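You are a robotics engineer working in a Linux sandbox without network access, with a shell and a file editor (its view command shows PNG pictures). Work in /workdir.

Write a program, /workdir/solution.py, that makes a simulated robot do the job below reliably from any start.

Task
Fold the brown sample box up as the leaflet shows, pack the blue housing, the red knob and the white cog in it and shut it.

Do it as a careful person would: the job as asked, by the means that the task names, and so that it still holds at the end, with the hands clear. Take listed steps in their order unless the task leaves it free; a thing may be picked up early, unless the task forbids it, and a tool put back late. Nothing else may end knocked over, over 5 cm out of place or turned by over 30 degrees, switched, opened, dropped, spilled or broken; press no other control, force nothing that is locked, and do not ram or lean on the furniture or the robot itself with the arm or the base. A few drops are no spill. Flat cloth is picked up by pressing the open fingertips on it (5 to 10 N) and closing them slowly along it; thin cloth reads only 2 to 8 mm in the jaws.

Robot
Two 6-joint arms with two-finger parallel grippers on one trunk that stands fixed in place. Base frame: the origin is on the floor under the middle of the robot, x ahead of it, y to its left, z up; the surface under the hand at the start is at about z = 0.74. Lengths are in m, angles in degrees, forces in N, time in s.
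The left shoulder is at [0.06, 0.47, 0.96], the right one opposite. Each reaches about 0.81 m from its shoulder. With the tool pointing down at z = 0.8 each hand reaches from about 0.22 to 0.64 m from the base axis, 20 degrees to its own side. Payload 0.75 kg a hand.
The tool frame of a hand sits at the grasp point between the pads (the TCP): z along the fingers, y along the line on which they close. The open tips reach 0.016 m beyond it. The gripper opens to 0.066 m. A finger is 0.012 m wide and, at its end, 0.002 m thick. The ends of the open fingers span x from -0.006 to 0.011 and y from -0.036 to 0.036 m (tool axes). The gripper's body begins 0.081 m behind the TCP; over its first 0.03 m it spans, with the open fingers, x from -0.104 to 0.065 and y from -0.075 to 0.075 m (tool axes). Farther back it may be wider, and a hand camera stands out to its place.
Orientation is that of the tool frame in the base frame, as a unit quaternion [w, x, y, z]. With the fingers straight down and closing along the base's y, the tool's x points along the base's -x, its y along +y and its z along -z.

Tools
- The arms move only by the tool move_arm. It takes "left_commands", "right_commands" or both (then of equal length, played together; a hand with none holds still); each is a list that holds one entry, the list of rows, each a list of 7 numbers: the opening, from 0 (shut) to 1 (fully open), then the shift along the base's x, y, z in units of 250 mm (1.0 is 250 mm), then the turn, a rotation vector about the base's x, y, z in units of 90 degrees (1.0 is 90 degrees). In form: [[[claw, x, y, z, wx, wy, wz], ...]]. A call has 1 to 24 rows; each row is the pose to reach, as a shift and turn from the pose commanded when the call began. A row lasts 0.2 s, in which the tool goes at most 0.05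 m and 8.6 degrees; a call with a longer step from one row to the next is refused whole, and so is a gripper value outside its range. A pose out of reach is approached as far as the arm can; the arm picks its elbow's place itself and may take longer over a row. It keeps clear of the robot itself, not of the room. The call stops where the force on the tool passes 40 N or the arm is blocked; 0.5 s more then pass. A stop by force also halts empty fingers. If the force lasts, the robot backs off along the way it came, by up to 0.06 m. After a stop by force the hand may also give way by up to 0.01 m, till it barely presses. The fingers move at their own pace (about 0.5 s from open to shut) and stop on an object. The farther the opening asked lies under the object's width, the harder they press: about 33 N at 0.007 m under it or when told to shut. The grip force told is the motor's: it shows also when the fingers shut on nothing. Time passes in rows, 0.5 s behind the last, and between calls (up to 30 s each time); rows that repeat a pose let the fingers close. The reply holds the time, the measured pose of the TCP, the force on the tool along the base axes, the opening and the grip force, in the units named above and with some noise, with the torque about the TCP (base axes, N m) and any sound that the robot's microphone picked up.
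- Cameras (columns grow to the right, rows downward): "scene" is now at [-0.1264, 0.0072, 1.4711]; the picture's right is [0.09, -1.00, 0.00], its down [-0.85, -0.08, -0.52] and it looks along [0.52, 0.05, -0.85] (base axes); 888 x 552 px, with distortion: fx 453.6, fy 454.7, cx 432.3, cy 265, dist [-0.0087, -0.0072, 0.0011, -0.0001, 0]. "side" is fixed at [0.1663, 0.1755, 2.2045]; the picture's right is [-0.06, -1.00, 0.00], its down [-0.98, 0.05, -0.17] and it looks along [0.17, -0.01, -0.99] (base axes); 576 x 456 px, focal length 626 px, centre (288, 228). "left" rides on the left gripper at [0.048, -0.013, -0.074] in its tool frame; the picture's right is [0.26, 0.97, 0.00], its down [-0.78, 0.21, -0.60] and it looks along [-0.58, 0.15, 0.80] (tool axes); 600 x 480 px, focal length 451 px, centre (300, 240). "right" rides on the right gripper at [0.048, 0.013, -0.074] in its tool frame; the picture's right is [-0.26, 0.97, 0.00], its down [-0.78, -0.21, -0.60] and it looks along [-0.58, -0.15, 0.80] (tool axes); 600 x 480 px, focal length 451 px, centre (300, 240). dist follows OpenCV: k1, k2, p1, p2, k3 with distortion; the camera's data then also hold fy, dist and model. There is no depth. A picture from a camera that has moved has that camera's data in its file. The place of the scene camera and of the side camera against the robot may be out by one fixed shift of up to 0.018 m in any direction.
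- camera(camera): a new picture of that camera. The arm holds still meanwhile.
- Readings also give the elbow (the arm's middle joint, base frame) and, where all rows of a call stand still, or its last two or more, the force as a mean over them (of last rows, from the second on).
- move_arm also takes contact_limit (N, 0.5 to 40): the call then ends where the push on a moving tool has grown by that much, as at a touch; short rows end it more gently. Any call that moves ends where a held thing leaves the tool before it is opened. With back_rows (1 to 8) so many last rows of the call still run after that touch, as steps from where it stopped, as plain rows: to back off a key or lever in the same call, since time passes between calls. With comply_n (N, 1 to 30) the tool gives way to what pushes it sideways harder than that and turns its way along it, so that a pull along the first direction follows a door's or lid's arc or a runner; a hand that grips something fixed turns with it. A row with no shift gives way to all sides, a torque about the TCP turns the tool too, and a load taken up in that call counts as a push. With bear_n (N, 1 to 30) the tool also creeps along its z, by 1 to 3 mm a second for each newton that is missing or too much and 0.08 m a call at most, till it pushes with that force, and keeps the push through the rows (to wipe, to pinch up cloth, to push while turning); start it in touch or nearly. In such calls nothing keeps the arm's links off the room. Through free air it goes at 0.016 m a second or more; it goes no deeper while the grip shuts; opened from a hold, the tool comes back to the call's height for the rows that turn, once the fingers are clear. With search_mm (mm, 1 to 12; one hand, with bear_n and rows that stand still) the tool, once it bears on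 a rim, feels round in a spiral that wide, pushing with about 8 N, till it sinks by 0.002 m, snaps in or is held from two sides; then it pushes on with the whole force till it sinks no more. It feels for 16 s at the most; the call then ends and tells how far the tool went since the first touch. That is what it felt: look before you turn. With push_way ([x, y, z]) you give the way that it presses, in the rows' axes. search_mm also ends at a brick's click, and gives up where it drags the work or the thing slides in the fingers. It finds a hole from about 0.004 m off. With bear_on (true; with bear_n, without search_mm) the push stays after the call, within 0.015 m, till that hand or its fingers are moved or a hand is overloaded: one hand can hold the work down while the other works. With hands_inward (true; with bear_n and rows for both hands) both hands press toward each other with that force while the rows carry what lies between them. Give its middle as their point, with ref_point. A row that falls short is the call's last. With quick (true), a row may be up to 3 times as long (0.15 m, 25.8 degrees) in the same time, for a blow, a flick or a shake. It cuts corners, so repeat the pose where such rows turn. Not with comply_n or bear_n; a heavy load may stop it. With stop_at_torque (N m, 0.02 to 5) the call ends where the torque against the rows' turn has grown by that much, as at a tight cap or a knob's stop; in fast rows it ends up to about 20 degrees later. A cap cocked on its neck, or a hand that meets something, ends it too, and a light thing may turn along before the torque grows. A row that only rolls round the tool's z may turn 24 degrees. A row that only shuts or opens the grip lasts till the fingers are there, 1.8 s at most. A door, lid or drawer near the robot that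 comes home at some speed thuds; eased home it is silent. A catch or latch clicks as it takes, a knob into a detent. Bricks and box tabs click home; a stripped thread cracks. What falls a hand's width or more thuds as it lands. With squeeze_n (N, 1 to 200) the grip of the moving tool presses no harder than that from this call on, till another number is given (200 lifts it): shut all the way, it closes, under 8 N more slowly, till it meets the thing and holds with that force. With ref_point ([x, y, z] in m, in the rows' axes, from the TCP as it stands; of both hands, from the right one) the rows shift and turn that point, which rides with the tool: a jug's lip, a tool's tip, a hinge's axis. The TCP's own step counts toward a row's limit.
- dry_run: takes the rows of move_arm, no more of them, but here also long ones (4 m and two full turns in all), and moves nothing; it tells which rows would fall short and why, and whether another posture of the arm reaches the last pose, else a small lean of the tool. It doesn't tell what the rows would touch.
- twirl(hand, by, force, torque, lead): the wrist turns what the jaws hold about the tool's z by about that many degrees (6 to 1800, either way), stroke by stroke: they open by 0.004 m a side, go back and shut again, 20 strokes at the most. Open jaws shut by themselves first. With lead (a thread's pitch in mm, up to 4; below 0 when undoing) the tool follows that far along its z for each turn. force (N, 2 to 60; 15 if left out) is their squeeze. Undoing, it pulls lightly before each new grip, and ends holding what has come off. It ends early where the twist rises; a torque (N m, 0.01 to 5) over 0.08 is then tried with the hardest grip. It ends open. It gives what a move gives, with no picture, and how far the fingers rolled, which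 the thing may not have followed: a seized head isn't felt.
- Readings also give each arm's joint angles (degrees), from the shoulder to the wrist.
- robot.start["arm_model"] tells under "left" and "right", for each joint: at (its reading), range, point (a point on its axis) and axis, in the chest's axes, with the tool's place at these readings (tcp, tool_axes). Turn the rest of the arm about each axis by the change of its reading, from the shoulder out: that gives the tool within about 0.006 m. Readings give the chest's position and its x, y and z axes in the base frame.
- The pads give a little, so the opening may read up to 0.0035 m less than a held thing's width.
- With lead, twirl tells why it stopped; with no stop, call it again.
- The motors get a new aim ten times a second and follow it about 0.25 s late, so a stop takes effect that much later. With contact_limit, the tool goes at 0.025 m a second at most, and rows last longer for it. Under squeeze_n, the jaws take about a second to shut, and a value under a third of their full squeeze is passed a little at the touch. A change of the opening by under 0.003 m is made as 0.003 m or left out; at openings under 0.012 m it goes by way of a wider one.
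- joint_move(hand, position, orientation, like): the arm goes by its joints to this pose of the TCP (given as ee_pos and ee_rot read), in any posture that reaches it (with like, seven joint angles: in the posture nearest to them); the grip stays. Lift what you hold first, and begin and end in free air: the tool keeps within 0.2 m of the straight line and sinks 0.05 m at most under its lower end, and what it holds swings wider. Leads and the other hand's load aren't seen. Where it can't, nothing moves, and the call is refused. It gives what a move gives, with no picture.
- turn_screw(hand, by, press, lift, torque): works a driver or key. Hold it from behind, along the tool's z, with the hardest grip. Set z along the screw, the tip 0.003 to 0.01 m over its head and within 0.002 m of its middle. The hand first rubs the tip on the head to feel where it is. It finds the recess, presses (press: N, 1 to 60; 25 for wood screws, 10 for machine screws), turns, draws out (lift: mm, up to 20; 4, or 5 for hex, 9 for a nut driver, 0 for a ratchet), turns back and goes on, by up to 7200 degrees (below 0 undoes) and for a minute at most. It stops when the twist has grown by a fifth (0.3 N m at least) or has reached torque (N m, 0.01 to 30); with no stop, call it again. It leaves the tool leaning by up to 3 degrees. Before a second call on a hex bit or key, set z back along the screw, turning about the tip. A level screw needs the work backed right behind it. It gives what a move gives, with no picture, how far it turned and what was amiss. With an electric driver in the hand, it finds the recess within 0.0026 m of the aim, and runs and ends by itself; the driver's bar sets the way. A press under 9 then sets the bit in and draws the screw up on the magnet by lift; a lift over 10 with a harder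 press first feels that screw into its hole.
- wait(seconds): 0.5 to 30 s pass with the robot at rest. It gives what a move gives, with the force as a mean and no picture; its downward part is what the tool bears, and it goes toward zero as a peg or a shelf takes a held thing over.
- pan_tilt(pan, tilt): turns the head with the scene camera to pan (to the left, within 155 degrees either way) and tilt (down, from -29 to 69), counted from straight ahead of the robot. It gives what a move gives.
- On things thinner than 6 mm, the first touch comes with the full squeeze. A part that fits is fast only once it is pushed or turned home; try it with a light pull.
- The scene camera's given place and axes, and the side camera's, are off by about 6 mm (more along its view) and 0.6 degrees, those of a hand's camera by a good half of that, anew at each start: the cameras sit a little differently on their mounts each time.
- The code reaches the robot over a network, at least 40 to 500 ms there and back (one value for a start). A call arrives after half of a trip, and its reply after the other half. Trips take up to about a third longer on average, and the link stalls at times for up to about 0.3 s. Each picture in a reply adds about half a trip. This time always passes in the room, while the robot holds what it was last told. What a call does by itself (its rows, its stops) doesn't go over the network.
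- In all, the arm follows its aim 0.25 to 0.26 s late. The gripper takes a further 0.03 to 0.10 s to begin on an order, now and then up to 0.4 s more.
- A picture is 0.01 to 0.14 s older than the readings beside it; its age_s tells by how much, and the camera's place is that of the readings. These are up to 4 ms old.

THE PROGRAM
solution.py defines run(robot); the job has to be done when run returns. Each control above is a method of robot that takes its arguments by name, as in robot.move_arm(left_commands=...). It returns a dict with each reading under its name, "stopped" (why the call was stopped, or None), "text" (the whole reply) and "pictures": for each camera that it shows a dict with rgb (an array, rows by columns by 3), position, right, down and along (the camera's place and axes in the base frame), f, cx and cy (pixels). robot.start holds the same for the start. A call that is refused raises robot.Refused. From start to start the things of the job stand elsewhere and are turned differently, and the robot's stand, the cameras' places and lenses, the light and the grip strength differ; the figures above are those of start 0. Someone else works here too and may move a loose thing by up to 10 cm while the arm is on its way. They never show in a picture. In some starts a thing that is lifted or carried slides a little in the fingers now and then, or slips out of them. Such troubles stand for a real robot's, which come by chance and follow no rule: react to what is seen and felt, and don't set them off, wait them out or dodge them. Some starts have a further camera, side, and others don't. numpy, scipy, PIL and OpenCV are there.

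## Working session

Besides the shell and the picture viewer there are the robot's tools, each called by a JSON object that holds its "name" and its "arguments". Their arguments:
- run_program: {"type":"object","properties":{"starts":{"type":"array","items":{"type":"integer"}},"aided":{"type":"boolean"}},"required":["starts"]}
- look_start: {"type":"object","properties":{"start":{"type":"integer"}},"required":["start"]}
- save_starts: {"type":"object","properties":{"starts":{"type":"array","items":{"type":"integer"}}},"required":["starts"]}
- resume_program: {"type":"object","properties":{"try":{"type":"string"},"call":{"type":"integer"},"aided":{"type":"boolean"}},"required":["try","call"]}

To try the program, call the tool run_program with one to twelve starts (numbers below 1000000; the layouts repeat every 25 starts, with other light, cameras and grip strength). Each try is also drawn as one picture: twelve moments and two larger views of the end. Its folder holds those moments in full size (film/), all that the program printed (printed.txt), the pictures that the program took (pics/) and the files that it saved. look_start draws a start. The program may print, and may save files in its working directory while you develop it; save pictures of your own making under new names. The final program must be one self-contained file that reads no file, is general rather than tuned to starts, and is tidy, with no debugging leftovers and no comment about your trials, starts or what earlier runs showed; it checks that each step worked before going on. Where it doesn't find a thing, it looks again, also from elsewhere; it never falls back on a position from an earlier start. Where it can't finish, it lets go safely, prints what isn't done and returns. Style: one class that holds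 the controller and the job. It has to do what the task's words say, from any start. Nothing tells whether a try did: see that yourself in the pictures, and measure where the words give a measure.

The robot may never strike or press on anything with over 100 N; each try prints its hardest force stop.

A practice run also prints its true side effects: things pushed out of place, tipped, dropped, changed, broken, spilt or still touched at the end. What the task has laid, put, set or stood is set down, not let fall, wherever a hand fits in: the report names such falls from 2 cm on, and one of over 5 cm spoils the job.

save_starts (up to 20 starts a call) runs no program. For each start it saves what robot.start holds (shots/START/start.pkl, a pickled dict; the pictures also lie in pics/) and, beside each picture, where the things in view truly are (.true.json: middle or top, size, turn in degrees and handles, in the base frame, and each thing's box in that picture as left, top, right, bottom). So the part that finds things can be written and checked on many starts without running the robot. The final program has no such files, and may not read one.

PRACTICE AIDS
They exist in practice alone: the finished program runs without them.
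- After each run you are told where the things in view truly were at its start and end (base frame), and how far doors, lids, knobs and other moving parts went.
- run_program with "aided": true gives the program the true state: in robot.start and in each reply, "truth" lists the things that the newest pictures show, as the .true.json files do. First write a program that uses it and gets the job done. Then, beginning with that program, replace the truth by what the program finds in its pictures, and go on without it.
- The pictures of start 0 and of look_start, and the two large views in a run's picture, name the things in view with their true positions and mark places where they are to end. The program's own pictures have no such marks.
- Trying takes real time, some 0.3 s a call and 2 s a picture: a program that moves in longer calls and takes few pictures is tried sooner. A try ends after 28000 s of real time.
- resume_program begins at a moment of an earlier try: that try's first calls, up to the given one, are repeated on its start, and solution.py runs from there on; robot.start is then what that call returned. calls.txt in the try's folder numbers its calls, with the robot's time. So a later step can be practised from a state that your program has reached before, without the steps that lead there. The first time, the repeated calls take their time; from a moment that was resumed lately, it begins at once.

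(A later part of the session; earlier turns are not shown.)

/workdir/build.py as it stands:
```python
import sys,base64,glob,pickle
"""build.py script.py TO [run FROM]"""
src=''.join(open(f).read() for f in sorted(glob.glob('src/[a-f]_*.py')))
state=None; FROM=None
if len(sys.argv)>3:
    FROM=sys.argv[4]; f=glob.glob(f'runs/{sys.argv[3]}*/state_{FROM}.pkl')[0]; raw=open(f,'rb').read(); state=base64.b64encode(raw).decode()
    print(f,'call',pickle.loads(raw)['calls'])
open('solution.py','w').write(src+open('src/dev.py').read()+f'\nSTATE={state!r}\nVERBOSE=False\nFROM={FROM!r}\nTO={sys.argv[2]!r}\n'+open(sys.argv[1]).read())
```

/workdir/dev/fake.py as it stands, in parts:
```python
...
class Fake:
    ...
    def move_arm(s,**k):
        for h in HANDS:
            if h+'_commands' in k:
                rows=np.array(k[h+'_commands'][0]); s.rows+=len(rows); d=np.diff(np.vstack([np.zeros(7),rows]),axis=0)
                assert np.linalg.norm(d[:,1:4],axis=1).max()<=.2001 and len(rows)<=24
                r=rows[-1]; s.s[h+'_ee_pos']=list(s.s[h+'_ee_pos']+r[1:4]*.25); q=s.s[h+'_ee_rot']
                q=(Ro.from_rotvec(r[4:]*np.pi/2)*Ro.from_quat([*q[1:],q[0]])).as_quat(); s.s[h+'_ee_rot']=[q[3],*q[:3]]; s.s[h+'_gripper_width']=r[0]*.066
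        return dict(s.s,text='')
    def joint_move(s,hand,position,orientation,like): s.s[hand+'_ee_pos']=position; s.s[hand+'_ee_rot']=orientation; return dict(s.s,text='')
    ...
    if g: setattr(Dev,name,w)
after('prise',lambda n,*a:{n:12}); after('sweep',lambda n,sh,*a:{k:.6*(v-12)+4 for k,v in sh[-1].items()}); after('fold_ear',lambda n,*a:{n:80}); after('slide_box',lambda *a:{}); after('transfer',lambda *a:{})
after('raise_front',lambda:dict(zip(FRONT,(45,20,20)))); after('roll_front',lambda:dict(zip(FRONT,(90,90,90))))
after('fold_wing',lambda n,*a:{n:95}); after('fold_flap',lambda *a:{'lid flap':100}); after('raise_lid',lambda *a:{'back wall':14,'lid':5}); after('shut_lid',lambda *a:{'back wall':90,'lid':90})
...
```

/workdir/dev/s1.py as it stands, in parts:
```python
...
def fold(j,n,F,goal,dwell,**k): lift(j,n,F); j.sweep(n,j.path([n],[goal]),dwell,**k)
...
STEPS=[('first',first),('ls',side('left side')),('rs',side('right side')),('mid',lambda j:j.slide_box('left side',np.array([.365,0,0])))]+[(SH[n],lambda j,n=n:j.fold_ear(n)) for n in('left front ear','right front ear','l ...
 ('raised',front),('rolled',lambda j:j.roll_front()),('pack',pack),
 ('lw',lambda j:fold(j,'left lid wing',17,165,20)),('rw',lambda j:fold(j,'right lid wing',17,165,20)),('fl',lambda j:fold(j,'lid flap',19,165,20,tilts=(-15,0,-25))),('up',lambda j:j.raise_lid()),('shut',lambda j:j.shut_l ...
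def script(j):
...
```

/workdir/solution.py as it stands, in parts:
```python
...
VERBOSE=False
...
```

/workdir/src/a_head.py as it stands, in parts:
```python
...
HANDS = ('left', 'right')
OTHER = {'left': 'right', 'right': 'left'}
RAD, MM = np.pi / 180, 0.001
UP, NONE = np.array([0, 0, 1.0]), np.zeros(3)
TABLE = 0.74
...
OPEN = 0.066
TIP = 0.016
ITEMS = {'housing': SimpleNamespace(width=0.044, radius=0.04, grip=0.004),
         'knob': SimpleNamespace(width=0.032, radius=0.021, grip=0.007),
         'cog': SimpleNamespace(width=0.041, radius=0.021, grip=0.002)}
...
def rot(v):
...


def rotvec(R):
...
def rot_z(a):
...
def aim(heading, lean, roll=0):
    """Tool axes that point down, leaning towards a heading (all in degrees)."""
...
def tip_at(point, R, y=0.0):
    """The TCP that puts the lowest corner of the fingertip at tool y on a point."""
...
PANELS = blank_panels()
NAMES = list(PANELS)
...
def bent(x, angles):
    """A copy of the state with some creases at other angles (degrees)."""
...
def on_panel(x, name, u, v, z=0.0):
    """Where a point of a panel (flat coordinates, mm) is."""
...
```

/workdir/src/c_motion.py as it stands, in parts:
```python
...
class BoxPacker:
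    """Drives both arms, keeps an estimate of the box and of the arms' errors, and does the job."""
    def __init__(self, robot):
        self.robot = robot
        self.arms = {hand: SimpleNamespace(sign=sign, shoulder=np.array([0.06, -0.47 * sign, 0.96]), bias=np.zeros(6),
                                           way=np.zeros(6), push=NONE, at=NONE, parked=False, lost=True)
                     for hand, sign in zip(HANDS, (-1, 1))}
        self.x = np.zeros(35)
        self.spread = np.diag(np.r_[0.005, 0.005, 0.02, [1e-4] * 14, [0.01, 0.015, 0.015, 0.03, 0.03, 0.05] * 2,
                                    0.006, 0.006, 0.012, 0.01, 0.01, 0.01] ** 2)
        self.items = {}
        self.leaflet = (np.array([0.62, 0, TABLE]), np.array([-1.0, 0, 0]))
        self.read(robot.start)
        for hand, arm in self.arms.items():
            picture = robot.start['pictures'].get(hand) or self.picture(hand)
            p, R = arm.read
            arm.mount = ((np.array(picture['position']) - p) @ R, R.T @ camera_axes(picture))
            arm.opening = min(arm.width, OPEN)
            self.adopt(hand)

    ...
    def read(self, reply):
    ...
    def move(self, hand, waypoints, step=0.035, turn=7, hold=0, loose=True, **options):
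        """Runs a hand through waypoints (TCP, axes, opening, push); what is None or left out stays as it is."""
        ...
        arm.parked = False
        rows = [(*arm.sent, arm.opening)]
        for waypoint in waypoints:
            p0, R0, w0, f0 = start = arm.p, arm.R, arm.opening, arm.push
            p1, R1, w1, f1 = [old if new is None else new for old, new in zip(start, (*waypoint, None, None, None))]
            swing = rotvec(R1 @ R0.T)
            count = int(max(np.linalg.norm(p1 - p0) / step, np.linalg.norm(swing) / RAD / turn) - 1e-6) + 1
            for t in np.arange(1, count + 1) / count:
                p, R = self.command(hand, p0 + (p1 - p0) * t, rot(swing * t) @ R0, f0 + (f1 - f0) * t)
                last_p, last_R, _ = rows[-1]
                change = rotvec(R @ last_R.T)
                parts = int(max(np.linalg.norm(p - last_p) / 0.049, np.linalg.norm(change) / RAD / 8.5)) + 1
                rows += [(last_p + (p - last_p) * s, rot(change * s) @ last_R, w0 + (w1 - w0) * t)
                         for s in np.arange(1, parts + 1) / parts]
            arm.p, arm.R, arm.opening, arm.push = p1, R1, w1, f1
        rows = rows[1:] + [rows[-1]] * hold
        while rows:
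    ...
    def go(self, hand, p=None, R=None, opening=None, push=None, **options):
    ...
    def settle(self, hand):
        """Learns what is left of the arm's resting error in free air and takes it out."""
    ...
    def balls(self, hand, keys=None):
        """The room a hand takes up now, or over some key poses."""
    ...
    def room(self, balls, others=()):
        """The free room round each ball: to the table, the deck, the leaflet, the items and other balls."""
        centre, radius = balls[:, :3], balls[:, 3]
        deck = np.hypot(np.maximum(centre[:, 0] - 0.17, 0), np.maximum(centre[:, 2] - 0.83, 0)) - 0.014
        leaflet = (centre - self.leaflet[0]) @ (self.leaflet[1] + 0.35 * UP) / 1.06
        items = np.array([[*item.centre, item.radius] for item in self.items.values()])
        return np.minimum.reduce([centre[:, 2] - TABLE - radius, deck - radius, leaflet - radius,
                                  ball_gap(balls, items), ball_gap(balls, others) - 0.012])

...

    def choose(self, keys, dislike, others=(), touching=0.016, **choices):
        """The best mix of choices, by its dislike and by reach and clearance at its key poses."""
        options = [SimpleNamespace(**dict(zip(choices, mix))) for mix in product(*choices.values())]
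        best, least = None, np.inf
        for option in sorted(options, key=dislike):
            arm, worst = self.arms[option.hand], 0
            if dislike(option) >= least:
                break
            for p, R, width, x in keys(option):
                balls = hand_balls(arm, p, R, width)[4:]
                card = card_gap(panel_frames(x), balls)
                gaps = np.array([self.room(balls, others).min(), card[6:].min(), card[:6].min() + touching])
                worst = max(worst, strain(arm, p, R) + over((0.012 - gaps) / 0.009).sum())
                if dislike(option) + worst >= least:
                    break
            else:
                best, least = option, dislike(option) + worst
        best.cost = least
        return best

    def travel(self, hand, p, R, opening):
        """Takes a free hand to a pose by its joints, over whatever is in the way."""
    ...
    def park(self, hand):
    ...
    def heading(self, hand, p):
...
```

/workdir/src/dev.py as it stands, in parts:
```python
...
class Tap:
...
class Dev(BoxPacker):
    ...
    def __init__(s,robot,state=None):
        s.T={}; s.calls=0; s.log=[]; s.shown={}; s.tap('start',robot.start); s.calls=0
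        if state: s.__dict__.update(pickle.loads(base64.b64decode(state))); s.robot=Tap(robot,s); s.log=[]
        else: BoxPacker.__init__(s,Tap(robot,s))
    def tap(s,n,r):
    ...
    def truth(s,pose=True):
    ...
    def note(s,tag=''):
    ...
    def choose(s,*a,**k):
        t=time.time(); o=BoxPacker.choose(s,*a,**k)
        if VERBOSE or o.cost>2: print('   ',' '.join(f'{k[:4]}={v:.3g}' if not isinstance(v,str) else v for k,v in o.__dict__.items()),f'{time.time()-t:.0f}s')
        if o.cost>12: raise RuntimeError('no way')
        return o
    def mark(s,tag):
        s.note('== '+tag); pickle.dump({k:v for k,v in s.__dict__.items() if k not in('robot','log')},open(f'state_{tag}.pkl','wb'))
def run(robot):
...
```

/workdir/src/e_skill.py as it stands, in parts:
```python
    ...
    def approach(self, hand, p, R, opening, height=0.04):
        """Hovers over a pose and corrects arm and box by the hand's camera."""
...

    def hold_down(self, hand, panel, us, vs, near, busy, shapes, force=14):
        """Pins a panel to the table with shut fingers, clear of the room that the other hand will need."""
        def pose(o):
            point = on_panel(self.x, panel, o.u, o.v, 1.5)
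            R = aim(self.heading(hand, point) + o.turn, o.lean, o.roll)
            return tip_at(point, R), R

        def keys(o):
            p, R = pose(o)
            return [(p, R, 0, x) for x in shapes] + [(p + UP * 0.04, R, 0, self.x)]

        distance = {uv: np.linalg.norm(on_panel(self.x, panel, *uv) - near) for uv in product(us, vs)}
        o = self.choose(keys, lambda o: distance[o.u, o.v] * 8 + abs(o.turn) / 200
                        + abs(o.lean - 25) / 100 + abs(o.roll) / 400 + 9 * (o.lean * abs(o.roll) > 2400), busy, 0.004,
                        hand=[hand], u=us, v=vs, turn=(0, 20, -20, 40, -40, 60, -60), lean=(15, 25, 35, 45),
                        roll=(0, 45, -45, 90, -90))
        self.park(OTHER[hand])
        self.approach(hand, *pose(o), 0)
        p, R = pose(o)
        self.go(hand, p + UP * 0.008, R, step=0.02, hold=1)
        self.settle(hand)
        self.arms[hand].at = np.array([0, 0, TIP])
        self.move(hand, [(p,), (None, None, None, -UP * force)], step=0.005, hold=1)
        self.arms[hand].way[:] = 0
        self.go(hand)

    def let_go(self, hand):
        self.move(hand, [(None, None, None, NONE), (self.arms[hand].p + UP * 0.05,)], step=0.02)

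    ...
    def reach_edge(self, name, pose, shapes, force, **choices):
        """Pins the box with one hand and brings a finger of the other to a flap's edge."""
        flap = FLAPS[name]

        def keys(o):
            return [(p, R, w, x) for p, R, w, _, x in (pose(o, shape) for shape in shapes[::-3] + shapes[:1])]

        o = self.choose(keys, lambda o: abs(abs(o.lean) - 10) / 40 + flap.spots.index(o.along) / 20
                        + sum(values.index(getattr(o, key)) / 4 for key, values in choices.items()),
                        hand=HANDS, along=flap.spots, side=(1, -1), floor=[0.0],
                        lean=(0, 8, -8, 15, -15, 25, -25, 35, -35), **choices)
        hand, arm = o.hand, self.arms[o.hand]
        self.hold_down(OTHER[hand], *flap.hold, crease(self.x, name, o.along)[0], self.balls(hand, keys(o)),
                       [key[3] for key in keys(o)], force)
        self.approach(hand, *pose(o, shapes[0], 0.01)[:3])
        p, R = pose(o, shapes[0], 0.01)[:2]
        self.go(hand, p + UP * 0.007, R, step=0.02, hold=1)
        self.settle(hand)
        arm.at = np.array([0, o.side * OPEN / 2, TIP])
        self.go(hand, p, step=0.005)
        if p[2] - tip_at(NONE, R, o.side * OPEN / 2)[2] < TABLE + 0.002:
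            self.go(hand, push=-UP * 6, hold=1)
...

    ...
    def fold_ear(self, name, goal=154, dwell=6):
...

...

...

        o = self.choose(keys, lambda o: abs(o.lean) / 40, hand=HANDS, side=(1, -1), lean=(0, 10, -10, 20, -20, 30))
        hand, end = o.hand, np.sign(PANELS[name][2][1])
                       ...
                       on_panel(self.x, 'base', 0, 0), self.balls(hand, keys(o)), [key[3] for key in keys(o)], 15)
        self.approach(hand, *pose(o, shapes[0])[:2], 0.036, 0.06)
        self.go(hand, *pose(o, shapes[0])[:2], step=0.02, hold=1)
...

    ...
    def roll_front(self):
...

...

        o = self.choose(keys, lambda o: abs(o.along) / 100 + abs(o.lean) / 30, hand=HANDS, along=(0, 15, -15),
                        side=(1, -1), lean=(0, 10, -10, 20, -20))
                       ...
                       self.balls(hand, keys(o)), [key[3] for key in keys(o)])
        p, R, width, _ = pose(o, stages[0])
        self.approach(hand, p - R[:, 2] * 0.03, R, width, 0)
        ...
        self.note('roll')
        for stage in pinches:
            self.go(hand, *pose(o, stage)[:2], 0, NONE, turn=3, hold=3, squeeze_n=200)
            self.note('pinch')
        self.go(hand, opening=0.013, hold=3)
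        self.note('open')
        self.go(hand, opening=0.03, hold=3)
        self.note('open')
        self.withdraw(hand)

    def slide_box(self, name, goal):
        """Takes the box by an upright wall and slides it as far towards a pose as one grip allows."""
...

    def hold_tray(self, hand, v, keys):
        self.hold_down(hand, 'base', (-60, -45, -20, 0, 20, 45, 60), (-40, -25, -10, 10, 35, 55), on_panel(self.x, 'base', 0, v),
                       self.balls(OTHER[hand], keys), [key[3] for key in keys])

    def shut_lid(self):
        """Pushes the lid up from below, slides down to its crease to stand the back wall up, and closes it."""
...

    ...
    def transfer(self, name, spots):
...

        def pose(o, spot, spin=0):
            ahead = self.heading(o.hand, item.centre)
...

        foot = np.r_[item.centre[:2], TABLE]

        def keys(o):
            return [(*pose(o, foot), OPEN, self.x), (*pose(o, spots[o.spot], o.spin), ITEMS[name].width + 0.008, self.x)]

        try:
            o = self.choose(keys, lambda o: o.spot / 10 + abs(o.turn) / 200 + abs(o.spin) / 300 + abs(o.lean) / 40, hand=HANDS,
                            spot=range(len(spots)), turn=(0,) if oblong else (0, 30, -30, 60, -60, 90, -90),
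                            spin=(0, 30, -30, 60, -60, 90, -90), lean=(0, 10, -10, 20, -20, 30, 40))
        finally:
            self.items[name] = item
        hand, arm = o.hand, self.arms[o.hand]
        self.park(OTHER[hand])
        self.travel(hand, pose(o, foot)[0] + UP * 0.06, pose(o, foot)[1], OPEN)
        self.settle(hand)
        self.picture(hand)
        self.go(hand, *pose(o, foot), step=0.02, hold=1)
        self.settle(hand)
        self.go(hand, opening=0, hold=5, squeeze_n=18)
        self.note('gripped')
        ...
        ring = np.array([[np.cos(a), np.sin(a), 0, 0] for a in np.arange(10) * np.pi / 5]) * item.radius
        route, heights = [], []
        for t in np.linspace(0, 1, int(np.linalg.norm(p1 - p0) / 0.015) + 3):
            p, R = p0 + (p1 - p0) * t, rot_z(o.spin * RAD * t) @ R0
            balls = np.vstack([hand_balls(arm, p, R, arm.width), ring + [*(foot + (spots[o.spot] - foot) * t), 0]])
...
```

{"name": "resume_program", "arguments": {"try": "050_start4", "call": 358, "aided": true}}

```text
start 4: the program ran to its end; ended at 792 s after 30 calls; force stops 0; side effects: none; picture: runs/053_start4/film.png
truly, at the start (base frame, m): brown sample box middle [0.435, -0.02, 0.741], turned -2.0 degrees; blue housing middle [0.62, 0.39, 0.75], turned 100.0 degrees; brown sample box inside top [0.435, -0.019, 0.743], turned -2.0 degrees; red knob middle [0.516, -0.27, 0.75], turned -91.0 degrees; white cog middle [0.295, -0.218, 0.75], turned -129.0 degrees; brown sample box left back ear middle [0.321, 0.091, 0.741], turned to 0.0 degrees (shut 90.0, open 0.0); brown sample box left lid wing middle [0.335, 0.198, 0.741], turned to 0.0 degrees (shut 90.0, open 0.0); brown sample box back wall middle [0.438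, 0.088, 0.741], turned to -0.0 degrees (shut 90.0, open 0.0); brown sample box left side middle [0.317, -0.016, 0.741], turned to 0.0 degrees (shut 90.0, open 0.0); brown sample box lid middle [0.442, 0.191, 0.741], turned to 0.0 degrees (shut 90.0, open 0.0); brown sample box left front ear middle [0.313, -0.124, 0.741], turned to -0.0 degrees (shut 90.0, open 0.0); brown sample box front wall middle [0.431, -0.129, 0.741], turned to -0.0 degrees (shut 90.0, open 0.0); brown sample box wall top middle [0.43, -0.158, 0.741], turned to -0.0 degrees (shut 90.0, open 0.0); brown sample box inner wall middle [0.429, -0.188, 0.741], turned to -0.0 degrees (shut 90.0, open 0.0); brown sample box lid flap middle [0.446, 0.289, 0.741], turned to 0.0 degrees (shut 90.0, open 0.0); brown sample box right back ear middle [0.556, 0.083, 0.741], turned to 0.0 degrees (shut 90.0, open 0.0)
truly, at the end (base frame, m): brown sample box middle [0.369, -0.005, 0.742], turned -2.0 degrees; blue housing middle [0.62, 0.39, 0.75], turned 100.0 degrees; brown sample box inside top [0.369, -0.004, 0.743], turned -2.0 degrees; red knob middle [0.562, -0.378, 0.75], turned -60.0 degrees; white cog middle [0.499, -0.439, 0.75], turned -128.0 degrees; brown sample box lid flap middle [0.381, 0.304, 0.742], turned to 0.0 degrees (shut 90.0, open 0.0); brown sample box left lid wing middle [0.27, 0.213, 0.742], turned to 0.0 degrees (shut 90.0, open 0.0); brown sample box lid middle [0.377, 0.206, 0.742], turned to -0.0 degrees (shut 90.0, open 0.0); brown sample box right lid wing middle [0.485, 0.205, 0.742], turned to 0.2 degrees (shut 90.0, open 0.0); spacer tube middle [0.325, -0.757, 0.828], turned -90.0 degrees; brown sample box wall top middle [0.366, -0.084, 0.795], turned to 79.9 degrees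 (shut 90.0, open 0.0); brown sample box front wall middle [0.366, -0.087, 0.768], turned to 89.6 degrees (shut 90.0, open 0.0); brown sample box left front ear middle [0.304, -0.081, 0.768], turned to 89.6 degrees (shut 90.0, open 0.0); brown sample box back wall middle [0.373, 0.103, 0.742], turned to 0.0 degrees (shut 90.0, open 0.0); brown sample box left back ear middle [0.31, 0.079, 0.768], turned to 82.6 degrees (shut 90.0, open 0.0); brown sample box inner wall middle [0.366, -0.08, 0.77], turned to 99.2 degrees (shut 90.0, open 0.0)
truly, parts that move: brown sample box left back ear turns from 90 (shut) to 0 (open) degrees: 0 at the start, 0 to 82.6 on the way, 82.6 at the end; brown sample box left lid wing turns from 90 (shut) to 0 (open) degrees: 0 at the start, 0 to 0 on the way, 0 at the end; brown sample box back wall turns from 90 (shut) to 0 (open) degrees: -0 at the start, -0 to -0 on the way, 0 at the end; brown sample box left side turns from 90 (shut) to 0 (open) degrees: 0 at the start, 0 to 90.1 on the way, 90 at the end; brown sample box lid turns from 90 (shut) to 0 (open) degrees: 0 at the start, 0 to 0 on the way, -0 at the end; brown sample box left front ear turns from 90 (shut) to 0 (open) degrees: -0 at the start, -0 to 94.2 on the way, 89.6 at the end; brown sample box front wall turns from 90 (shut) to 0 (open) degrees: -0 at the start, -0 to 90.5 on the way, 89.6 at the end; brown sample box wall top turns from 90 (shut) to 0 (open) degrees: -0 at the start, -0 to 97.2 on the way, 79.9 at the end
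[376] roll l:e-1,0,2 F1,-1,12 w0 r:e-2,3,0 F-6,-8,4 w37 fw=89 wt=97 iw=53 ls=90 lfe=90 rs=90 rfe=90 @369,-6,-2
[377] pinch l:e-0,1,1 F-1,-0,13 w0 r:e-1,-1,6 F-4,-6,4 w9 fw=90 wt=70 iw=110 @369,-5,-2
[378] pinch l:e-0,1,1 F-2,1,13 w0 r:e-1,1,8 F3,5,6 w8 @369,-5,-2
[379] pinch l:e-0,1,1 F-2,1,15 w0 r:e-1,3,8 F4,6,6 w8 @369,-5,-2
[380] pinch l:e-0,1,1 F-1,1,14 w0 r:e-1,4,9 F-10,-12,18 w8 wt=76 iw=104 @369,-5,-2
   SOUND heard: click, click
[381] pinch l:e-0,1,1 F-2,1,13 w0 r:e-1,6,10 F-9,-11,17 w9 wt=80 iw=101 @369,-5,-2
[382] open l:e-0,1,2 F-1,1,14 w0 r:e-2,4,1 F-2,-2,4 w13 @369,-5,-2
[383] open l:e-0,1,2 F-2,1,14 w0 r:e-2,3,-1 F-5,-6,3 w30 @369,-5,-2
[388] == rolled @369,-5,-2
```

```bash
cd /workdir; python3 - <<'E'
p='src/e_skill.py'; s=open(p).read()
a=s.index("        def pose(o, spot, spin=0):"); b=s.index("        hand, arm = o.hand, self.arms[o.hand]\n        self.park(OTHER[hand])\n        self.travel(hand, pose(o, foot)")
s=s[:a]+'''        foot = np.r_[item.centre[:2], TABLE]

        def pose(o, spot=None):
            ahead = self.heading(o.hand, foot if spot is None else spot)
            if spot is None and oblong:
                ahead += (item.yaw / RAD - ahead + 90) % 180 - 90
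            R = aim(ahead + (o.turn if spot is None else o.spin), o.lean)
            return (foot if spot is None else spot) + UP * (ITEMS[name].grip + 0.004) - R[:, 2] * 0.012, R

        def keys(o):
            return [(*pose(o), OPEN, self.x), (*pose(o, spots[o.spot]), ITEMS[name].width + 0.008, self.x)]

        try:
            o = self.choose(keys, lambda o: o.spot / 10 + abs(o.turn) / 200 + abs(o.spin) / 200 + abs(o.lean) / 40, hand=HANDS,
                            spot=range(len(spots)), turn=(0, 180) if oblong else (0, 30, -30, 60, -60, 90, -90),
                            spin=(0, 20, -20, 40, -40, 65, -65, 90, -90), lean=(0, 10, -10, 20, -20, 30, 40))
        finally:
            self.items[name] = item
'''+s[b:]
s=s.replace("pose(o, foot)","pose(o)").replace("pose(o, spots[o.spot], o.spin)","pose(o, spots[o.spot])")
s=s.replace("        route, heights = [], []\n","        route, heights, swing = [], [], rotvec(R1 @ R0.T)\n").replace("rot_z(o.spin * RAD * t) @ R0","rot(swing * t) @ R0")
s=s.replace("""        for stage in pinches:
            self.go(hand, *pose(o, stage)[:2], 0, NONE, turn=3, hold=3, squeeze_n=200)
            self.note('pinch')
        self.go(hand, opening=0.013, hold=3)
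        self.note('open')
        self.go(hand, opening=0.03, hold=3)
        self.note('open')
""","""        for stage in pinches:
            self.go(hand, *pose(o, stage)[:2], 0, NONE, turn=3, hold=3, squeeze_n=200)
            self.note('pinch')
        self.go(hand, opening=0.03, hold=3)
""")
open(p,'w').write(s)
p='dev/s1.py'; s=open(p).read()
s=s.replace("('pack',pack),\n","('pack',pack),('lidst',lambda j:j.slide_box('left side',np.array([.37,-.14,0]))),\n")
s=s.replace("17,165,20","18,155,6").replace("19,165,20","19,155,6")
s=s.replace("('up',lambda","('back',lambda j:j.slide_box('left side',np.array([.38,-.03,0]))),('up',lambda")
open(p,'w').write(s)
p='dev/fake.py'; s=open(p).read()
s=s.replace(".6*(v-12)+4","max(0,.65*(min(v,147)-12))").replace("{n:80}","{n:85}").replace("(45,20,20)","(48,10,9)").replace("dict(s.s,text='')","dict(s.s,text='',stopped=None)")
open(p,'w').write(s)
p='src/dev.py'; s=open(p).read()
s=s.replace("if o.cost>12:","if o.cost>12 and not VERBOSE:")
open(p,'w').write(s)
E
python3 build.py dev/s1.py shut; time python3 dev/fake.py 4 | sed -n '/== rolled/,$p'
```

```text
== rolled 325.40000000000003
transfer housing
    left spot=0 turn=0 spin=0 lean=20 cost=27.9 0s
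transfer knob
    right spot=0 turn=0 spin=0 lean=10 cost=0.281 0s
transfer cog
    right spot=0 turn=0 spin=0 lean=0 cost=8.71e-19 0s
== pack 378.20000000000005
slide_box left side
    right alon=0 side=1 lean=0 shar=1 cost=0.0335 0s
== lidst 391.0
prise left lid wing
    left alon=235 side=-1 floo=0 lean=0 ramp=-7 cost=2.16 1s
    right u=30 v=150 turn=40 lean=25 roll=0 cost=2.64 2s
sweep left lid wing
    left alon=235 side=-1 floo=0 lean=0 ramp=-7 tilt=0 cost=1.43 1s
    right u=30 v=174 turn=60 lean=45 roll=45 cost=8.25 4s
== lw 436.40000000000003
prise right lid wing
    left alon=235 side=1 floo=0 lean=25 ramp=-12 cost=0.505 0s
    right u=-10 v=246 turn=-20 lean=35 roll=-45 cost=1.51 2s
sweep right lid wing
    left alon=250 side=1 floo=0 lean=15 ramp=-7 tilt=0 cost=0.503 1s
    right u=-30 v=150 turn=-40 lean=35 roll=-45 cost=2.4 3s
== rw 485.0
prise lid flap
    left alon=0 side=1 floo=0 lean=-8 ramp=-12 cost=0.0776 0s
    right u=-45 v=210 turn=-20 lean=25 roll=-90 cost=1.16 1s
sweep lid flap
    left alon=0 side=1 floo=0 lean=-8 ramp=-14 tilt=-15 cost=0.082 0s
    right u=-45 v=170 turn=-20 lean=25 roll=45 cost=1.78 2s
== fl 533.2
slide_box left side
    right alon=0 side=1 lean=0 shar=1 cost=0.0335 0s
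== back 545.8000000000001
raise_lid
    left alon=-25 side=1 lean=0 cost=0.45 0s
    right u=0 v=-10 turn=0 lean=15 roll=0 cost=0.554 0s
== up 564.4
shut_lid
    left turn=0 roll=-45 cost=0.347 0s
    right u=0 v=-25 turn=20 lean=15 roll=90 cost=0.494 1s
== shut 589.4
real	0m37.142s
user	0m36.604s
sys	0m0.131s
```

```bash
cd /workdir; python3 - <<'E'
p='src/c_motion.py'; s=open(p).read()
s=s.replace("""        leaflet = (centre - self.leaflet[0]) @ (self.leaflet[1] + 0.35 * UP) / 1.06
""","""        foot, facing, half = self.leaflet
        leaflet = np.hypot(np.maximum((centre - foot) @ (facing + 0.35 * UP) / 1.06, 0),
                           np.maximum(np.abs((centre - foot) @ np.cross(UP, facing)) - half, 0))
""")
s=s.replace("np.array([-1.0, 0, 0]))","np.array([-1.0, 0, 0]), 0.25)")
open(p,'w').write(s)
p='src/e_skill.py'; s=open(p).read()
a=s.index("    def hold_down"); b=s.index("    def let_go")
s=s[:a]+'''    def holding(self, o):
        point = on_panel(self.x, o.panel, o.u, o.v, 1.5)
        R = aim(self.heading(o.hand, point) + o.turn, o.lean, o.roll)
        return tip_at(point, R), R

    def plan_hold(self, hand, work, spots, limit=np.inf):
        """The best way for a hand to pin the box at one of some spots while the other goes through key poses."""
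        def keys(o):
            o.panel, o.u, o.v, _ = spots[o.spot]
            p, R = self.holding(o)
            return [(p, R, 0, key[3]) for key in work] + [(p + UP * 0.04, R, 0, self.x)]

        return self.choose(keys, lambda o: spots[o.spot][3] + abs(o.turn) / 200 + abs(o.lean - 25) / 100
                           + abs(o.roll) / 400 + 9 * (o.lean * abs(o.roll) > 2400),
                           self.balls(OTHER[hand], work), 0.004, limit, hand=[hand], spot=range(len(spots)),
                           turn=(0, 20, -20, 40, -40, 60, -60), lean=(15, 25, 35, 45), roll=(0, 45, -45, 90, -90))

    def plan(self, keys, dislike, spots, **choices):
        """The best way for one hand to do some work, and for the other to pin the box meanwhile."""
        ways = [self.choose(keys, dislike, hand=[hand], side=[side], **choices) for hand in HANDS for side in (1, -1)]
        best, least = None, np.inf
        for o in sorted(ways, key=lambda o: o.cost):
            hold = o.cost < least - 0.5 and self.plan_hold(OTHER[o.hand], keys(o), spots, least - o.cost)
            if hold:
                best, least = (o, hold), o.cost + hold.cost
        return best

    def spots(self, panel, us, vs, near):
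        """Places to pin a panel at, each with a dislike that grows with its distance from a point of the blank."""
        return [(panel, u, v, np.hypot(u - near[0], v - near[1]) / 125) for u in us for v in vs]

    def hold_down(self, o, force=14):
        """Pins the box to the table with shut fingers."""
        hand = o.hand
        self.park(OTHER[hand])
        self.approach(hand, *self.holding(o), 0)
        p, R = self.holding(o)
        self.go(hand, p + UP * 0.008, R, step=0.02, hold=1)
        self.settle(hand)
        self.arms[hand].at = np.array([0, 0, TIP])
        self.move(hand, [(p,), (None, None, None, -UP * force)], step=0.005, hold=1)
        self.arms[hand].way[:] = 0
        self.go(hand)

'''+s[b:]
a=s.index("        o = self.choose(keys, lambda o: abs(abs(o.lean) - 10)"); b=s.index("        self.approach(hand, *pose(o, shapes[0], 0.01)")
s=s[:a]+'''        near = [a or b for a, b in zip(PANELS[name][2], (flap.spots[0],) * 2)]
        o, hold = self.plan(keys, lambda o: abs(abs(o.lean) - 10) / 40 + flap.spots.index(o.along) / 20
                            + sum(values.index(getattr(o, key)) / 4 for key, values in choices.items()),
                            self.spots(*flap.hold, near), along=flap.spots, floor=[0.0],
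                            lean=(0, 8, -8, 15, -15, 25, -25, 35, -35), **choices)
        hand, arm = o.hand, self.arms[o.hand]
        self.hold_down(hold, force)
'''+s[b:]
a=s.index("        o = self.choose(keys, lambda o: abs(o.lean) / 40, hand=HANDS, side=(1, -1), lean=(0, 10, -10, 20, -20, 30))"); b=s.index("        self.approach(hand, *pose(o, shapes[0])[:2], 0.036")
s=s[:a]+'''        spots = self.spots('base', (-40, 0, 40), np.array([0, 30, 60, 108]) * -np.sign(PANELS[name][2][1]), (0, 0))
        o, hold = self.plan(keys, lambda o: abs(o.lean) / 40, spots, lean=(0, 10, -10, 20, -20, 30))
        hand = o.hand
        self.hold_down(hold, 15)
'''+s[b:]
a=s.index("        o = self.choose(keys, lambda o: abs(o.along) / 100 + abs(o.lean) / 30"); b=s.index("        p, R, width, _ = pose(o, stages[0])")
s=s[:a]+'''        o, hold = self.plan(keys, lambda o: abs(o.along) / 100 + abs(o.lean) / 30,
                            self.spots('base', (-30, 0, 30), (10, 35, 55), (0, 10)), along=(0, 15, -15),
                            lean=(0, 10, -10, 20, -20))
        hand = o.hand
        self.hold_down(hold)
'''+s[b:]
a=s.index("    def hold_tray"); b=s.index("    def shut_lid")
s=s[:a]+'''    def hold_tray(self, hand, v, keys):
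        self.hold_down(self.plan_hold(hand, keys, self.spots('base', (-60, -45, -20, 0, 20, 45, 60), (-40, -25, -10, 10, 35, 55), (0, v))))

'''+s[b:]
open(p,'w').write(s)
p='src/c_motion.py'; s=open(p).read()
s=s.replace("touching=0.016, **choices):","touching=0.016, limit=np.inf, **choices):").replace("best, least = None, np.inf\n        for option","best, least = None, limit\n        for option")
s=s.replace("""                best, least = option, dislike(option) + worst
        best.cost = least
        return best""","""                best, least = option, dislike(option) + worst
                best.cost = least
        return best""")
open(p,'w').write(s)
p='src/dev.py'; s=open(p).read()
a=s.index("    def choose("); b=s.index("    def mark")
s=s[:a]+'''    def tell(s,o): return ' '.join(f'{k[:4]}={v:.3g}' if not isinstance(v,str) else v for k,v in o.__dict__.items() if k not in('floor','spot'))
    def choose(s,*a,**k):
        o=BoxPacker.choose(s,*a,**k)
        if len(k['hand'])>1 and (VERBOSE or o.cost>2): print('   ',s.tell(o))
        return o
    def plan(s,*a,**k):
        t=time.time(); o,h=BoxPacker.plan(s,*a,**k)
        if VERBOSE or o.cost+h.cost>4: print('   ',s.tell(o),'|',s.tell(h),f'{time.time()-t:.0f}s')
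        if o.cost+h.cost>14 and not VERBOSE: raise RuntimeError('no way')
        return o,h
'''+s[b:]
s=s.replace("s.robot=Tap(robot,s); s.log=[]\n        else","s.robot=Tap(robot,s); s.log=[]; s.leaflet=(*s.leaflet,.25)[:3]\n        else")
open(p,'w').write(s)
E
cat > dev/st.py <<'E'
"""planner costs for the lid work at some stations"""
import sys
sys.argv=[sys.argv[0],'4']+sys.argv[1:]
src=open('dev/fake.py').read().rsplit('run(Fake',1)[0]; exec(src)
j=Dev(Fake(4)); j.truth(); j.items={}
x0=bent(j.x,{n:90 for n in NAMES[1:] if 'lid' not in n and n!='back wall'})
for x,y in eval(sys.argv[2]):
    print('station',x,y); j.x=x0.copy(); j.x[:3]=x,y,0
    for n in('left lid wing','right lid wing','lid flap'): fold(j,n,18,153,6)
E
python3 build.py dev/s1.py shut; (python3 dev/st.py "[(.37,-.14),(.39,-.14)]" > /tmp/a.txt &  python3 dev/st.py "[(.37,-.2),(.37,-.27)]" > /tmp/b.txt; wait); cat /tmp/a.txt /tmp/b.txt | grep -v '^prise\|^sweep'
```

```text
station 0.37 -0.14
    left side=-1 alon=235 lean=0 ramp=-7 cost=2.16 | right turn=20 lean=25 roll=0 lid u=30 v=174 cost=1.19 2s
    right side=1 alon=200 lean=15 ramp=-7 tilt=0 cost=1.91 | left turn=-60 lean=45 roll=-45 lid u=-30 v=270 cost=1.6 9s
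    left side=1 alon=235 lean=25 ramp=-12 cost=0.505 | right turn=0 lean=25 roll=0 lid u=30 v=174 cost=0.672 0s
    left side=-1 alon=250 lean=25 ramp=-14 tilt=0 cost=0.546 | right turn=0 lean=25 roll=45 lid u=30 v=174 cost=0.83 5s
    left side=1 alon=0 lean=-8 ramp=-12 cost=0.0776 | right turn=0 lean=25 roll=-45 lid u=-20 v=210 cost=0.802 0s
    left side=1 alon=0 lean=-8 ramp=-14 tilt=0 cost=0.1 | right turn=-40 lean=35 roll=45 lid u=-45 v=150 cost=1.96 6s
station 0.39 -0.14
    right side=1 alon=215 lean=15 ramp=-12 cost=0.322 | left turn=-60 lean=35 roll=-45 lid u=-30 v=246 cost=1.06 2s
    right side=1 alon=200 lean=25 ramp=-7 tilt=0 cost=1.09 | left turn=-40 lean=45 roll=-45 lid u=-30 v=270 cost=1.16 7s
    left side=-1 alon=250 lean=25 ramp=-7 cost=0.793 | right turn=0 lean=25 roll=0 lid u=30 v=174 cost=0.69 1s
    left side=-1 alon=235 lean=25 ramp=-7 tilt=0 cost=0.783 | right turn=0 lean=25 roll=45 lid u=10 v=174 cost=0.948 4s
    left side=1 alon=0 lean=-8 ramp=-12 cost=0.077 | right turn=0 lean=25 roll=-45 lid u=-20 v=210 cost=0.847 0s
    left side=1 alon=0 lean=-8 ramp=-14 tilt=0 cost=0.0989 | right turn=-40 lean=35 roll=45 lid u=-45 v=150 cost=1.96 5s
station 0.37 -0.2
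    left side=-1 alon=235 lean=-8 ramp=-7 cost=2.15 | right turn=60 lean=45 roll=0 lid u=-30 v=198 cost=1.17 3s
    left side=1 alon=235 lean=-15 ramp=-7 tilt=0 cost=2.94 | right turn=40 lean=25 roll=45 lid u=-30 v=150 cost=1.17 10s
    left side=-1 alon=250 lean=35 ramp=-12 cost=1.05 | right turn=0 lean=25 roll=45 lid u=30 v=246 cost=0.649 1s
    left side=-1 alon=250 lean=35 ramp=-7 tilt=0 cost=1.04 | right turn=20 lean=25 roll=45 lid u=30 v=198 cost=0.769 3s
    left side=1 alon=0 lean=-8 ramp=-12 cost=0.0862 | right turn=40 lean=35 roll=45 lid u=0 v=210 cost=1.08 1s
    left side=1 alon=0 lean=8 ramp=-14 tilt=0 cost=0.189 | right turn=-40 lean=45 roll=0 lid u=-45 v=150 cost=2.17 6s
station 0.37 -0.27
    right side=1 alon=235 lean=8 ramp=-7 cost=2.15 | left turn=-60 lean=45 roll=0 lid u=-30 v=270 cost=1.17 3s
    right side=-1 alon=200 lean=8 ramp=-7 tilt=0 cost=2.94 | left turn=-40 lean=45 roll=-45 lid u=-30 v=270 cost=1.13 10s
    right side=-1 alon=200 lean=-25 ramp=-7 cost=0.897 | left turn=0 lean=25 roll=45 lid u=30 v=246 cost=0.744 1s
    right side=1 alon=200 lean=-25 ramp=-7 tilt=0 cost=0.944 | left turn=-20 lean=25 roll=-45 lid u=30 v=270 cost=0.758 3s
    left side=1 alon=0 lean=-8 ramp=-12 cost=0.0956 | right turn=40 lean=35 roll=45 lid u=0 v=210 cost=1.11 1s
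    left side=1 alon=-25 lean=35 ramp=-14 tilt=0 cost=0.934 | right turn=40 lean=45 roll=0 lid u=45 v=210 cost=1.25 3s
```

```bash
cd /workdir; sed -i 's/np.array(\[.37,-.14,0\])/np.array([.39,-.14,0])/' dev/s1.py; python3 build.py dev/s1.py back 053 rolled
```

```text
runs/053_start4/state_rolled.pkl call 388
```

{"name": "resume_program", "arguments": {"try": "053_start4", "call": 388, "aided": true}}

```text
start 4: the program ran to its end; ended at 1238 s after 234 calls; force stops 0; side effects: none; picture: runs/054_start4/film.png
truly, at the start (base frame, m): brown sample box middle [0.435, -0.02, 0.741], turned -2.0 degrees; blue housing middle [0.62, 0.39, 0.75], turned 100.0 degrees; brown sample box inside top [0.435, -0.019, 0.743], turned -2.0 degrees; red knob middle [0.516, -0.27, 0.75], turned -91.0 degrees; white cog middle [0.295, -0.218, 0.75], turned -129.0 degrees; brown sample box left back ear middle [0.321, 0.091, 0.741], turned to 0.0 degrees (shut 90.0, open 0.0); brown sample box left lid wing middle [0.335, 0.198, 0.741], turned to 0.0 degrees (shut 90.0, open 0.0); brown sample box back wall middle [0.438, 0.088, 0.741], turned to -0.0 degrees (shut 90.0, open 0.0); brown sample box left side middle [0.317, -0.016, 0.741], turned to 0.0 degrees (shut 90.0, open 0.0); brown sample box lid middle [0.442, 0.191, 0.741], turned to 0.0 degrees (shut 90.0, open 0.0); brown sample box left front ear middle [0.313, -0.124, 0.741], turned to -0.0 degrees (shut 90.0, open 0.0); brown sample box front wall middle [0.431, -0.129, 0.741], turned to -0.0 degrees (shut 90.0, open 0.0); brown sample box wall top middle [0.43, -0.158, 0.741], turned to -0.0 degrees (shut 90.0, open 0.0); brown sample box inner wall middle [0.429, -0.188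, 0.741], turned to -0.0 degrees (shut 90.0, open 0.0); brown sample box lid flap middle [0.446, 0.289, 0.741], turned to 0.0 degrees (shut 90.0, open 0.0); brown sample box right back ear middle [0.556, 0.083, 0.741], turned to 0.0 degrees (shut 90.0, open 0.0)
truly, at the end (base frame, m): brown sample box middle [0.378, -0.036, 0.741], turned -2.0 degrees; blue housing middle [0.391, -0.01, 0.753], turned 118.0 degrees; brown sample box inside top [0.378, -0.034, 0.743], turned -2.0 degrees; red knob middle [0.419, -0.089, 0.753], turned -27.0 degrees; white cog middle [0.336, -0.068, 0.753], turned -77.0 degrees; brown sample box lid flap middle [0.39, 0.25, 0.764], turned to 93.0 degrees (shut 90.0, open 0.0); brown sample box left lid wing middle [0.301, 0.182, 0.762], turned to 92.3 degrees (shut 90.0, open 0.0); brown sample box lid middle [0.387, 0.175, 0.741], turned to -0.0 degrees (shut 90.0, open 0.0); brown sample box right lid wing middle [0.47, 0.175, 0.762], turned to 101.9 degrees (shut 90.0, open 0.0); brown sample box wall top middle [0.375, -0.114, 0.795], turned to 79.9 degrees (shut 90.0, open 0.0); brown sample box left front ear middle [0.312, -0.112, 0.768], turned to 89.6 degrees (shut 90.0, open 0.0); brown sample box front wall middle [0.374, -0.118, 0.768], turned to 89.6 degrees (shut 90.0, open 0.0); spacer tube middle [0.325, -0.757, 0.828], turned -90.0 degrees; brown sample box inner wall middle [0.375, -0.111, 0.77], turned to 99.2 degrees (shut 90.0, open 0.0); brown sample box right front ear middle [0.437, -0.117, 0.768], turned to 89.6 degrees (shut 90.0, open 0.0); trimmed frame middle [0.517, -0.726, 0.815], turned 179.0 degrees
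truly, parts that move: brown sample box left back ear turns from 90 (shut) to 0 (open) degrees: 0 at the start, 0 to 82.6 on the way, 82.6 at the end; brown sample box left lid wing turns from 90 (shut) to 0 (open) degrees: 0 at the start, 0 to 157.9 on the way, 92.3 at the end; brown sample box back wall turns from 90 (shut) to 0 (open) degrees: -0 at the start, -0.1 to -0 on the way, 0 at the end; brown sample box left side turns from 90 (shut) to 0 (open) degrees: 0 at the start, 0 to 90.1 on the way, 89.1 at the end; brown sample box lid turns from 90 (shut) to 0 (open) degrees: 0 at the start, 0 to 0.1 on the way, -0 at the end; brown sample box left front ear turns from 90 (shut) to 0 (open) degrees: -0 at the start, -0 to 94.2 on the way, 89.6 at the end; brown sample box front wall turns from 90 (shut) to 0 (open) degrees: -0 at the start, -0 to 90.5 on the way, 89.6 at the end; brown sample box wall top turns from 90 (shut) to 0 (open) degrees: -0 at the start, -0 to 97.2 on the way, 79.9 at the end
[396] gripped l:e0,-1,0 F9,0,0 w44 @369,-5,-2
[401] set down l:e0,1,1 F-6,8,9 w44 @369,-5,-2
[412] gripped r:e-2,0,1 F-0,0,1 w33 @369,-5,-2
[417] set down r:e-2,1,1 F1,1,6 w33 @369,-5,-2
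[428] gripped r:e0,-5,-1 F-0,-2,6 w39 @369,-7,-2
[433] set down r:e-2,1,-0 F1,1,6 w39 @369,-7,-2
[438] == pack ls=88 @368,-7,-2
[451] == lidst @389,-134,1
[471] prised l:e8,5,0 F-15,5,-6 w66 r:e-1,-2,-1 F6,-1,18 w0 lw=30 @385,-135,-2
[477] lift lw=9 @385,-135,-2
[497] peak l:e1,2,-1 F6,-3,9 w0 r:e-8,3,-4 F-10,-8,7 w64 lw=153 @387,-134,-2
[504] == lw lw=92 @387,-134,-2
[525] prised l:e-1,2,-0 F25,-5,-5 w66 r:e-2,-4,-1 F-4,2,17 w0 rw=28 @387,-134,-2
[531] lift rw=9 @387,-134,-2
[550] peak l:e-3,4,-8 F6,-2,7 w66 r:e0,2,-1 F5,7,14 w0 rw=172 @388,-135,-1
[557] == rw rw=102 @388,-135,-1
[578] prised l:e0,-15,16 F-5,15,7 w66 r:e-3,-2,-2 F-3,-10,19 w0 fl=53 @387,-135,-1
[584] lift fl=29 @387,-135,-1
[603] peak l:e2,1,-4 F-6,9,6 w66 r:e-1,1,-1 F1,2,13 w0 fl=157 @387,-135,-1
[610] == fl fl=93 @387,-135,-1
[622] == back @378,-36,-2
```

```bash
cd /workdir; f=$(ls runs/054_start4/pics/*scene.png | tail -1); python3 -c "
import cv2;i=cv2.imread('$f');cv2.imwrite('v/m.png',cv2.resize(i[60:380,200:700],None,fx=2,fy=2,interpolation=cv2.INTER_CUBIC))"; python3 build.py dev/s1.py shut 054 back
```

```text
runs/054_start4/state_back.pkl call 622
```

View /workdir/v/m.png

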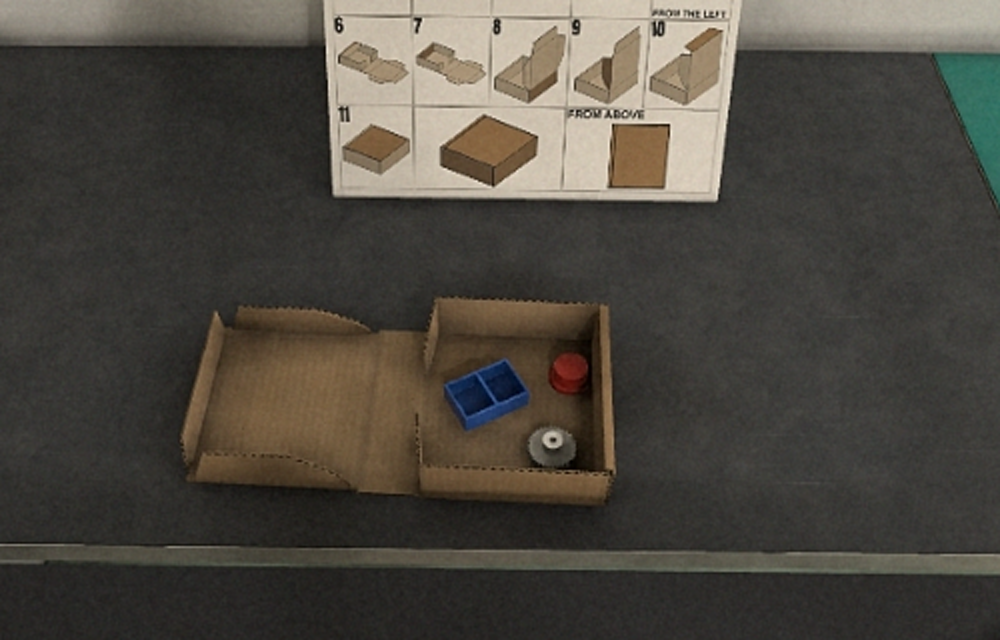

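{"name": "resume_program", "arguments": {"try": "054_start4", "call": 622, "aided": true}}

```text
start 4: the program ran to its end; ended at 1339 s after 56 calls; force stops 0; side effects: none; picture: runs/055_start4/film.png
truly, at the start (base frame, m): brown sample box middle [0.435, -0.02, 0.741], turned -2.0 degrees; blue housing middle [0.62, 0.39, 0.75], turned 100.0 degrees; brown sample box inside top [0.435, -0.019, 0.743], turned -2.0 degrees; red knob middle [0.516, -0.27, 0.75], turned -91.0 degrees; white cog middle [0.295, -0.218, 0.75], turned -129.0 degrees; brown sample box left back ear middle [0.321, 0.091, 0.741], turned to 0.0 degrees (shut 90.0, open 0.0); brown sample box left lid wing middle [0.335, 0.198, 0.741], turned to 0.0 degrees (shut 90.0, open 0.0); brown sample box back wall middle [0.438, 0.088, 0.741], turned to -0.0 degrees (shut 90.0, open 0.0); brown sample box left side middle [0.317, -0.016, 0.741], turned to 0.0 degrees (shut 90.0, open 0.0); brown sample box lid middle [0.442, 0.191, 0.741], turned to 0.0 degrees (shut 90.0, open 0.0); brown sample box left front ear middle [0.313, -0.124, 0.741], turned to -0.0 degrees (shut 90.0, open 0.0); brown sample box front wall middle [0.431, -0.129, 0.741], turned to -0.0 degrees (shut 90.0, open 0.0); brown sample box wall top middle [0.43, -0.158, 0.741], turned to -0.0 degrees (shut 90.0, open 0.0); brown sample box inner wall middle [0.429, -0.188, 0.741], turned to -0.0 degrees (shut 90.0, open 0.0); brown sample box lid flap middle [0.446, 0.289, 0.741], turned to 0.0 degrees (shut 90.0, open 0.0); brown sample box right back ear middle [0.556, 0.083, 0.741], turned to 0.0 degrees (shut 90.0, open 0.0)
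truly, at the end (base frame, m): brown sample box middle [0.377, -0.082, 0.741], turned -6.0 degrees; blue housing middle [0.392, -0.052, 0.753], turned 117.0 degrees; brown sample box inside top [0.377, -0.081, 0.743], turned -6.0 degrees; red knob middle [0.416, -0.128, 0.753], turned -29.0 degrees; white cog middle [0.334, -0.104, 0.753], turned -80.0 degrees; brown sample box lid flap middle [0.402, 0.165, 0.865], turned to 86.7 degrees (shut 90.0, open 0.0); brown sample box wall top middle [0.369, -0.16, 0.795], turned to 79.9 degrees (shut 90.0, open 0.0); brown sample box front wall middle [0.369, -0.164, 0.768], turned to 89.6 degrees (shut 90.0, open 0.0); brown sample box inner wall middle [0.37, -0.157, 0.77], turned to 99.2 degrees (shut 90.0, open 0.0); brown sample box left lid wing middle [0.31, 0.112, 0.825], turned to 92.2 degrees (shut 90.0, open 0.0); brown sample box lid middle [0.396, 0.111, 0.806], turned to 4.2 degrees (shut 90.0, open 0.0); spacer tube middle [0.325, -0.757, 0.828], turned -90.0 degrees; brown sample box right lid wing middle [0.478, 0.095, 0.824], turned to 101.8 degrees (shut 90.0, open 0.0); brown sample box left side middle [0.285, -0.073, 0.768], turned to 88.7 degrees (shut 90.0, open 0.0); trimmed frame middle [0.517, -0.726, 0.815], turned 179.0 degrees; brown sample box right side middle [0.468, -0.091, 0.768], turned to 89.5 degrees (shut 90.0, open 0.0)
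truly, parts that move: brown sample box left back ear turns from 90 (shut) to 0 (open) degrees: 0 at the start, 0 to 89.5 on the way, 88 at the end; brown sample box left lid wing turns from 90 (shut) to 0 (open) degrees: 0 at the start, 0 to 157.9 on the way, 92.2 at the end; brown sample box back wall turns from 90 (shut) to 0 (open) degrees: -0 at the start, -0.1 to 88.3 on the way, 69.7 at the end; brown sample box left side turns from 90 (shut) to 0 (open) degrees: 0 at the start, 0 to 90 on the way, 88.7 at the end; brown sample box lid turns from 90 (shut) to 0 (open) degrees: 0 at the start, 0 to 17.5 on the way, 4.2 at the end; brown sample box left front ear turns from 90 (shut) to 0 (open) degrees: -0 at the start, -0 to -0 on the way, -0 at the end; brown sample box front wall turns from 90 (shut) to 0 (open) degrees: -0 at the start, -0 to 89.6 on the way, 89.6 at the end; brown sample box wall top turns from 90 (shut) to 0 (open) degrees: -0 at the start, -0 to 79.9 on the way, 79.9 at the end
[640] peak l:e1,-1,-3 F-10,16,-0 w2 r:e-0,-1,-2 F-1,-1,9 w0 lid=18 fl=81 lbe=84 @378,-37,-3
[648] == up bw=14 lid=5 fl=87 @378,-37,-3
[663] lid l:e4,3,-3 F2,1,-8 w0 r:e-2,-2,-3 F-1,-1,10 w0 lid=15 @378,-37,-3
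[664] lid l:e4,3,-4 F-6,5,3 w0 r:e-2,-2,-3 F-1,-1,12 w0 bw=61 lid=17 rbe=88 @378,-37,-3
[665] lid l:e6,5,-4 F-7,7,4 w0 r:e-2,-2,-3 F-1,-2,11 w0 bw=76 lid=14 @378,-37,-3
[666] lid l:e6,4,-2 F-7,8,4 w0 r:e-2,-2,-3 F-1,-2,11 w0 bw=88 lid=12 lbe=90 rbe=90 @378,-37,-3
[669] lid l:e4,3,-2 F-7,8,3 w0 bw=71 lid=10 @377,-82,-6
[671] lid l:e5,2,-3 F-9,8,3 w0 bw=78 @377,-82,-6
[673] lid l:e5,3,-3 F-9,11,3 w0 bw=82 lid=12 @377,-82,-6
[674] peak l:e5,3,-3 F-9,11,3 w0 @377,-82,-6
[678] == shut bw=70 lid=4 @377,-82,-6
```

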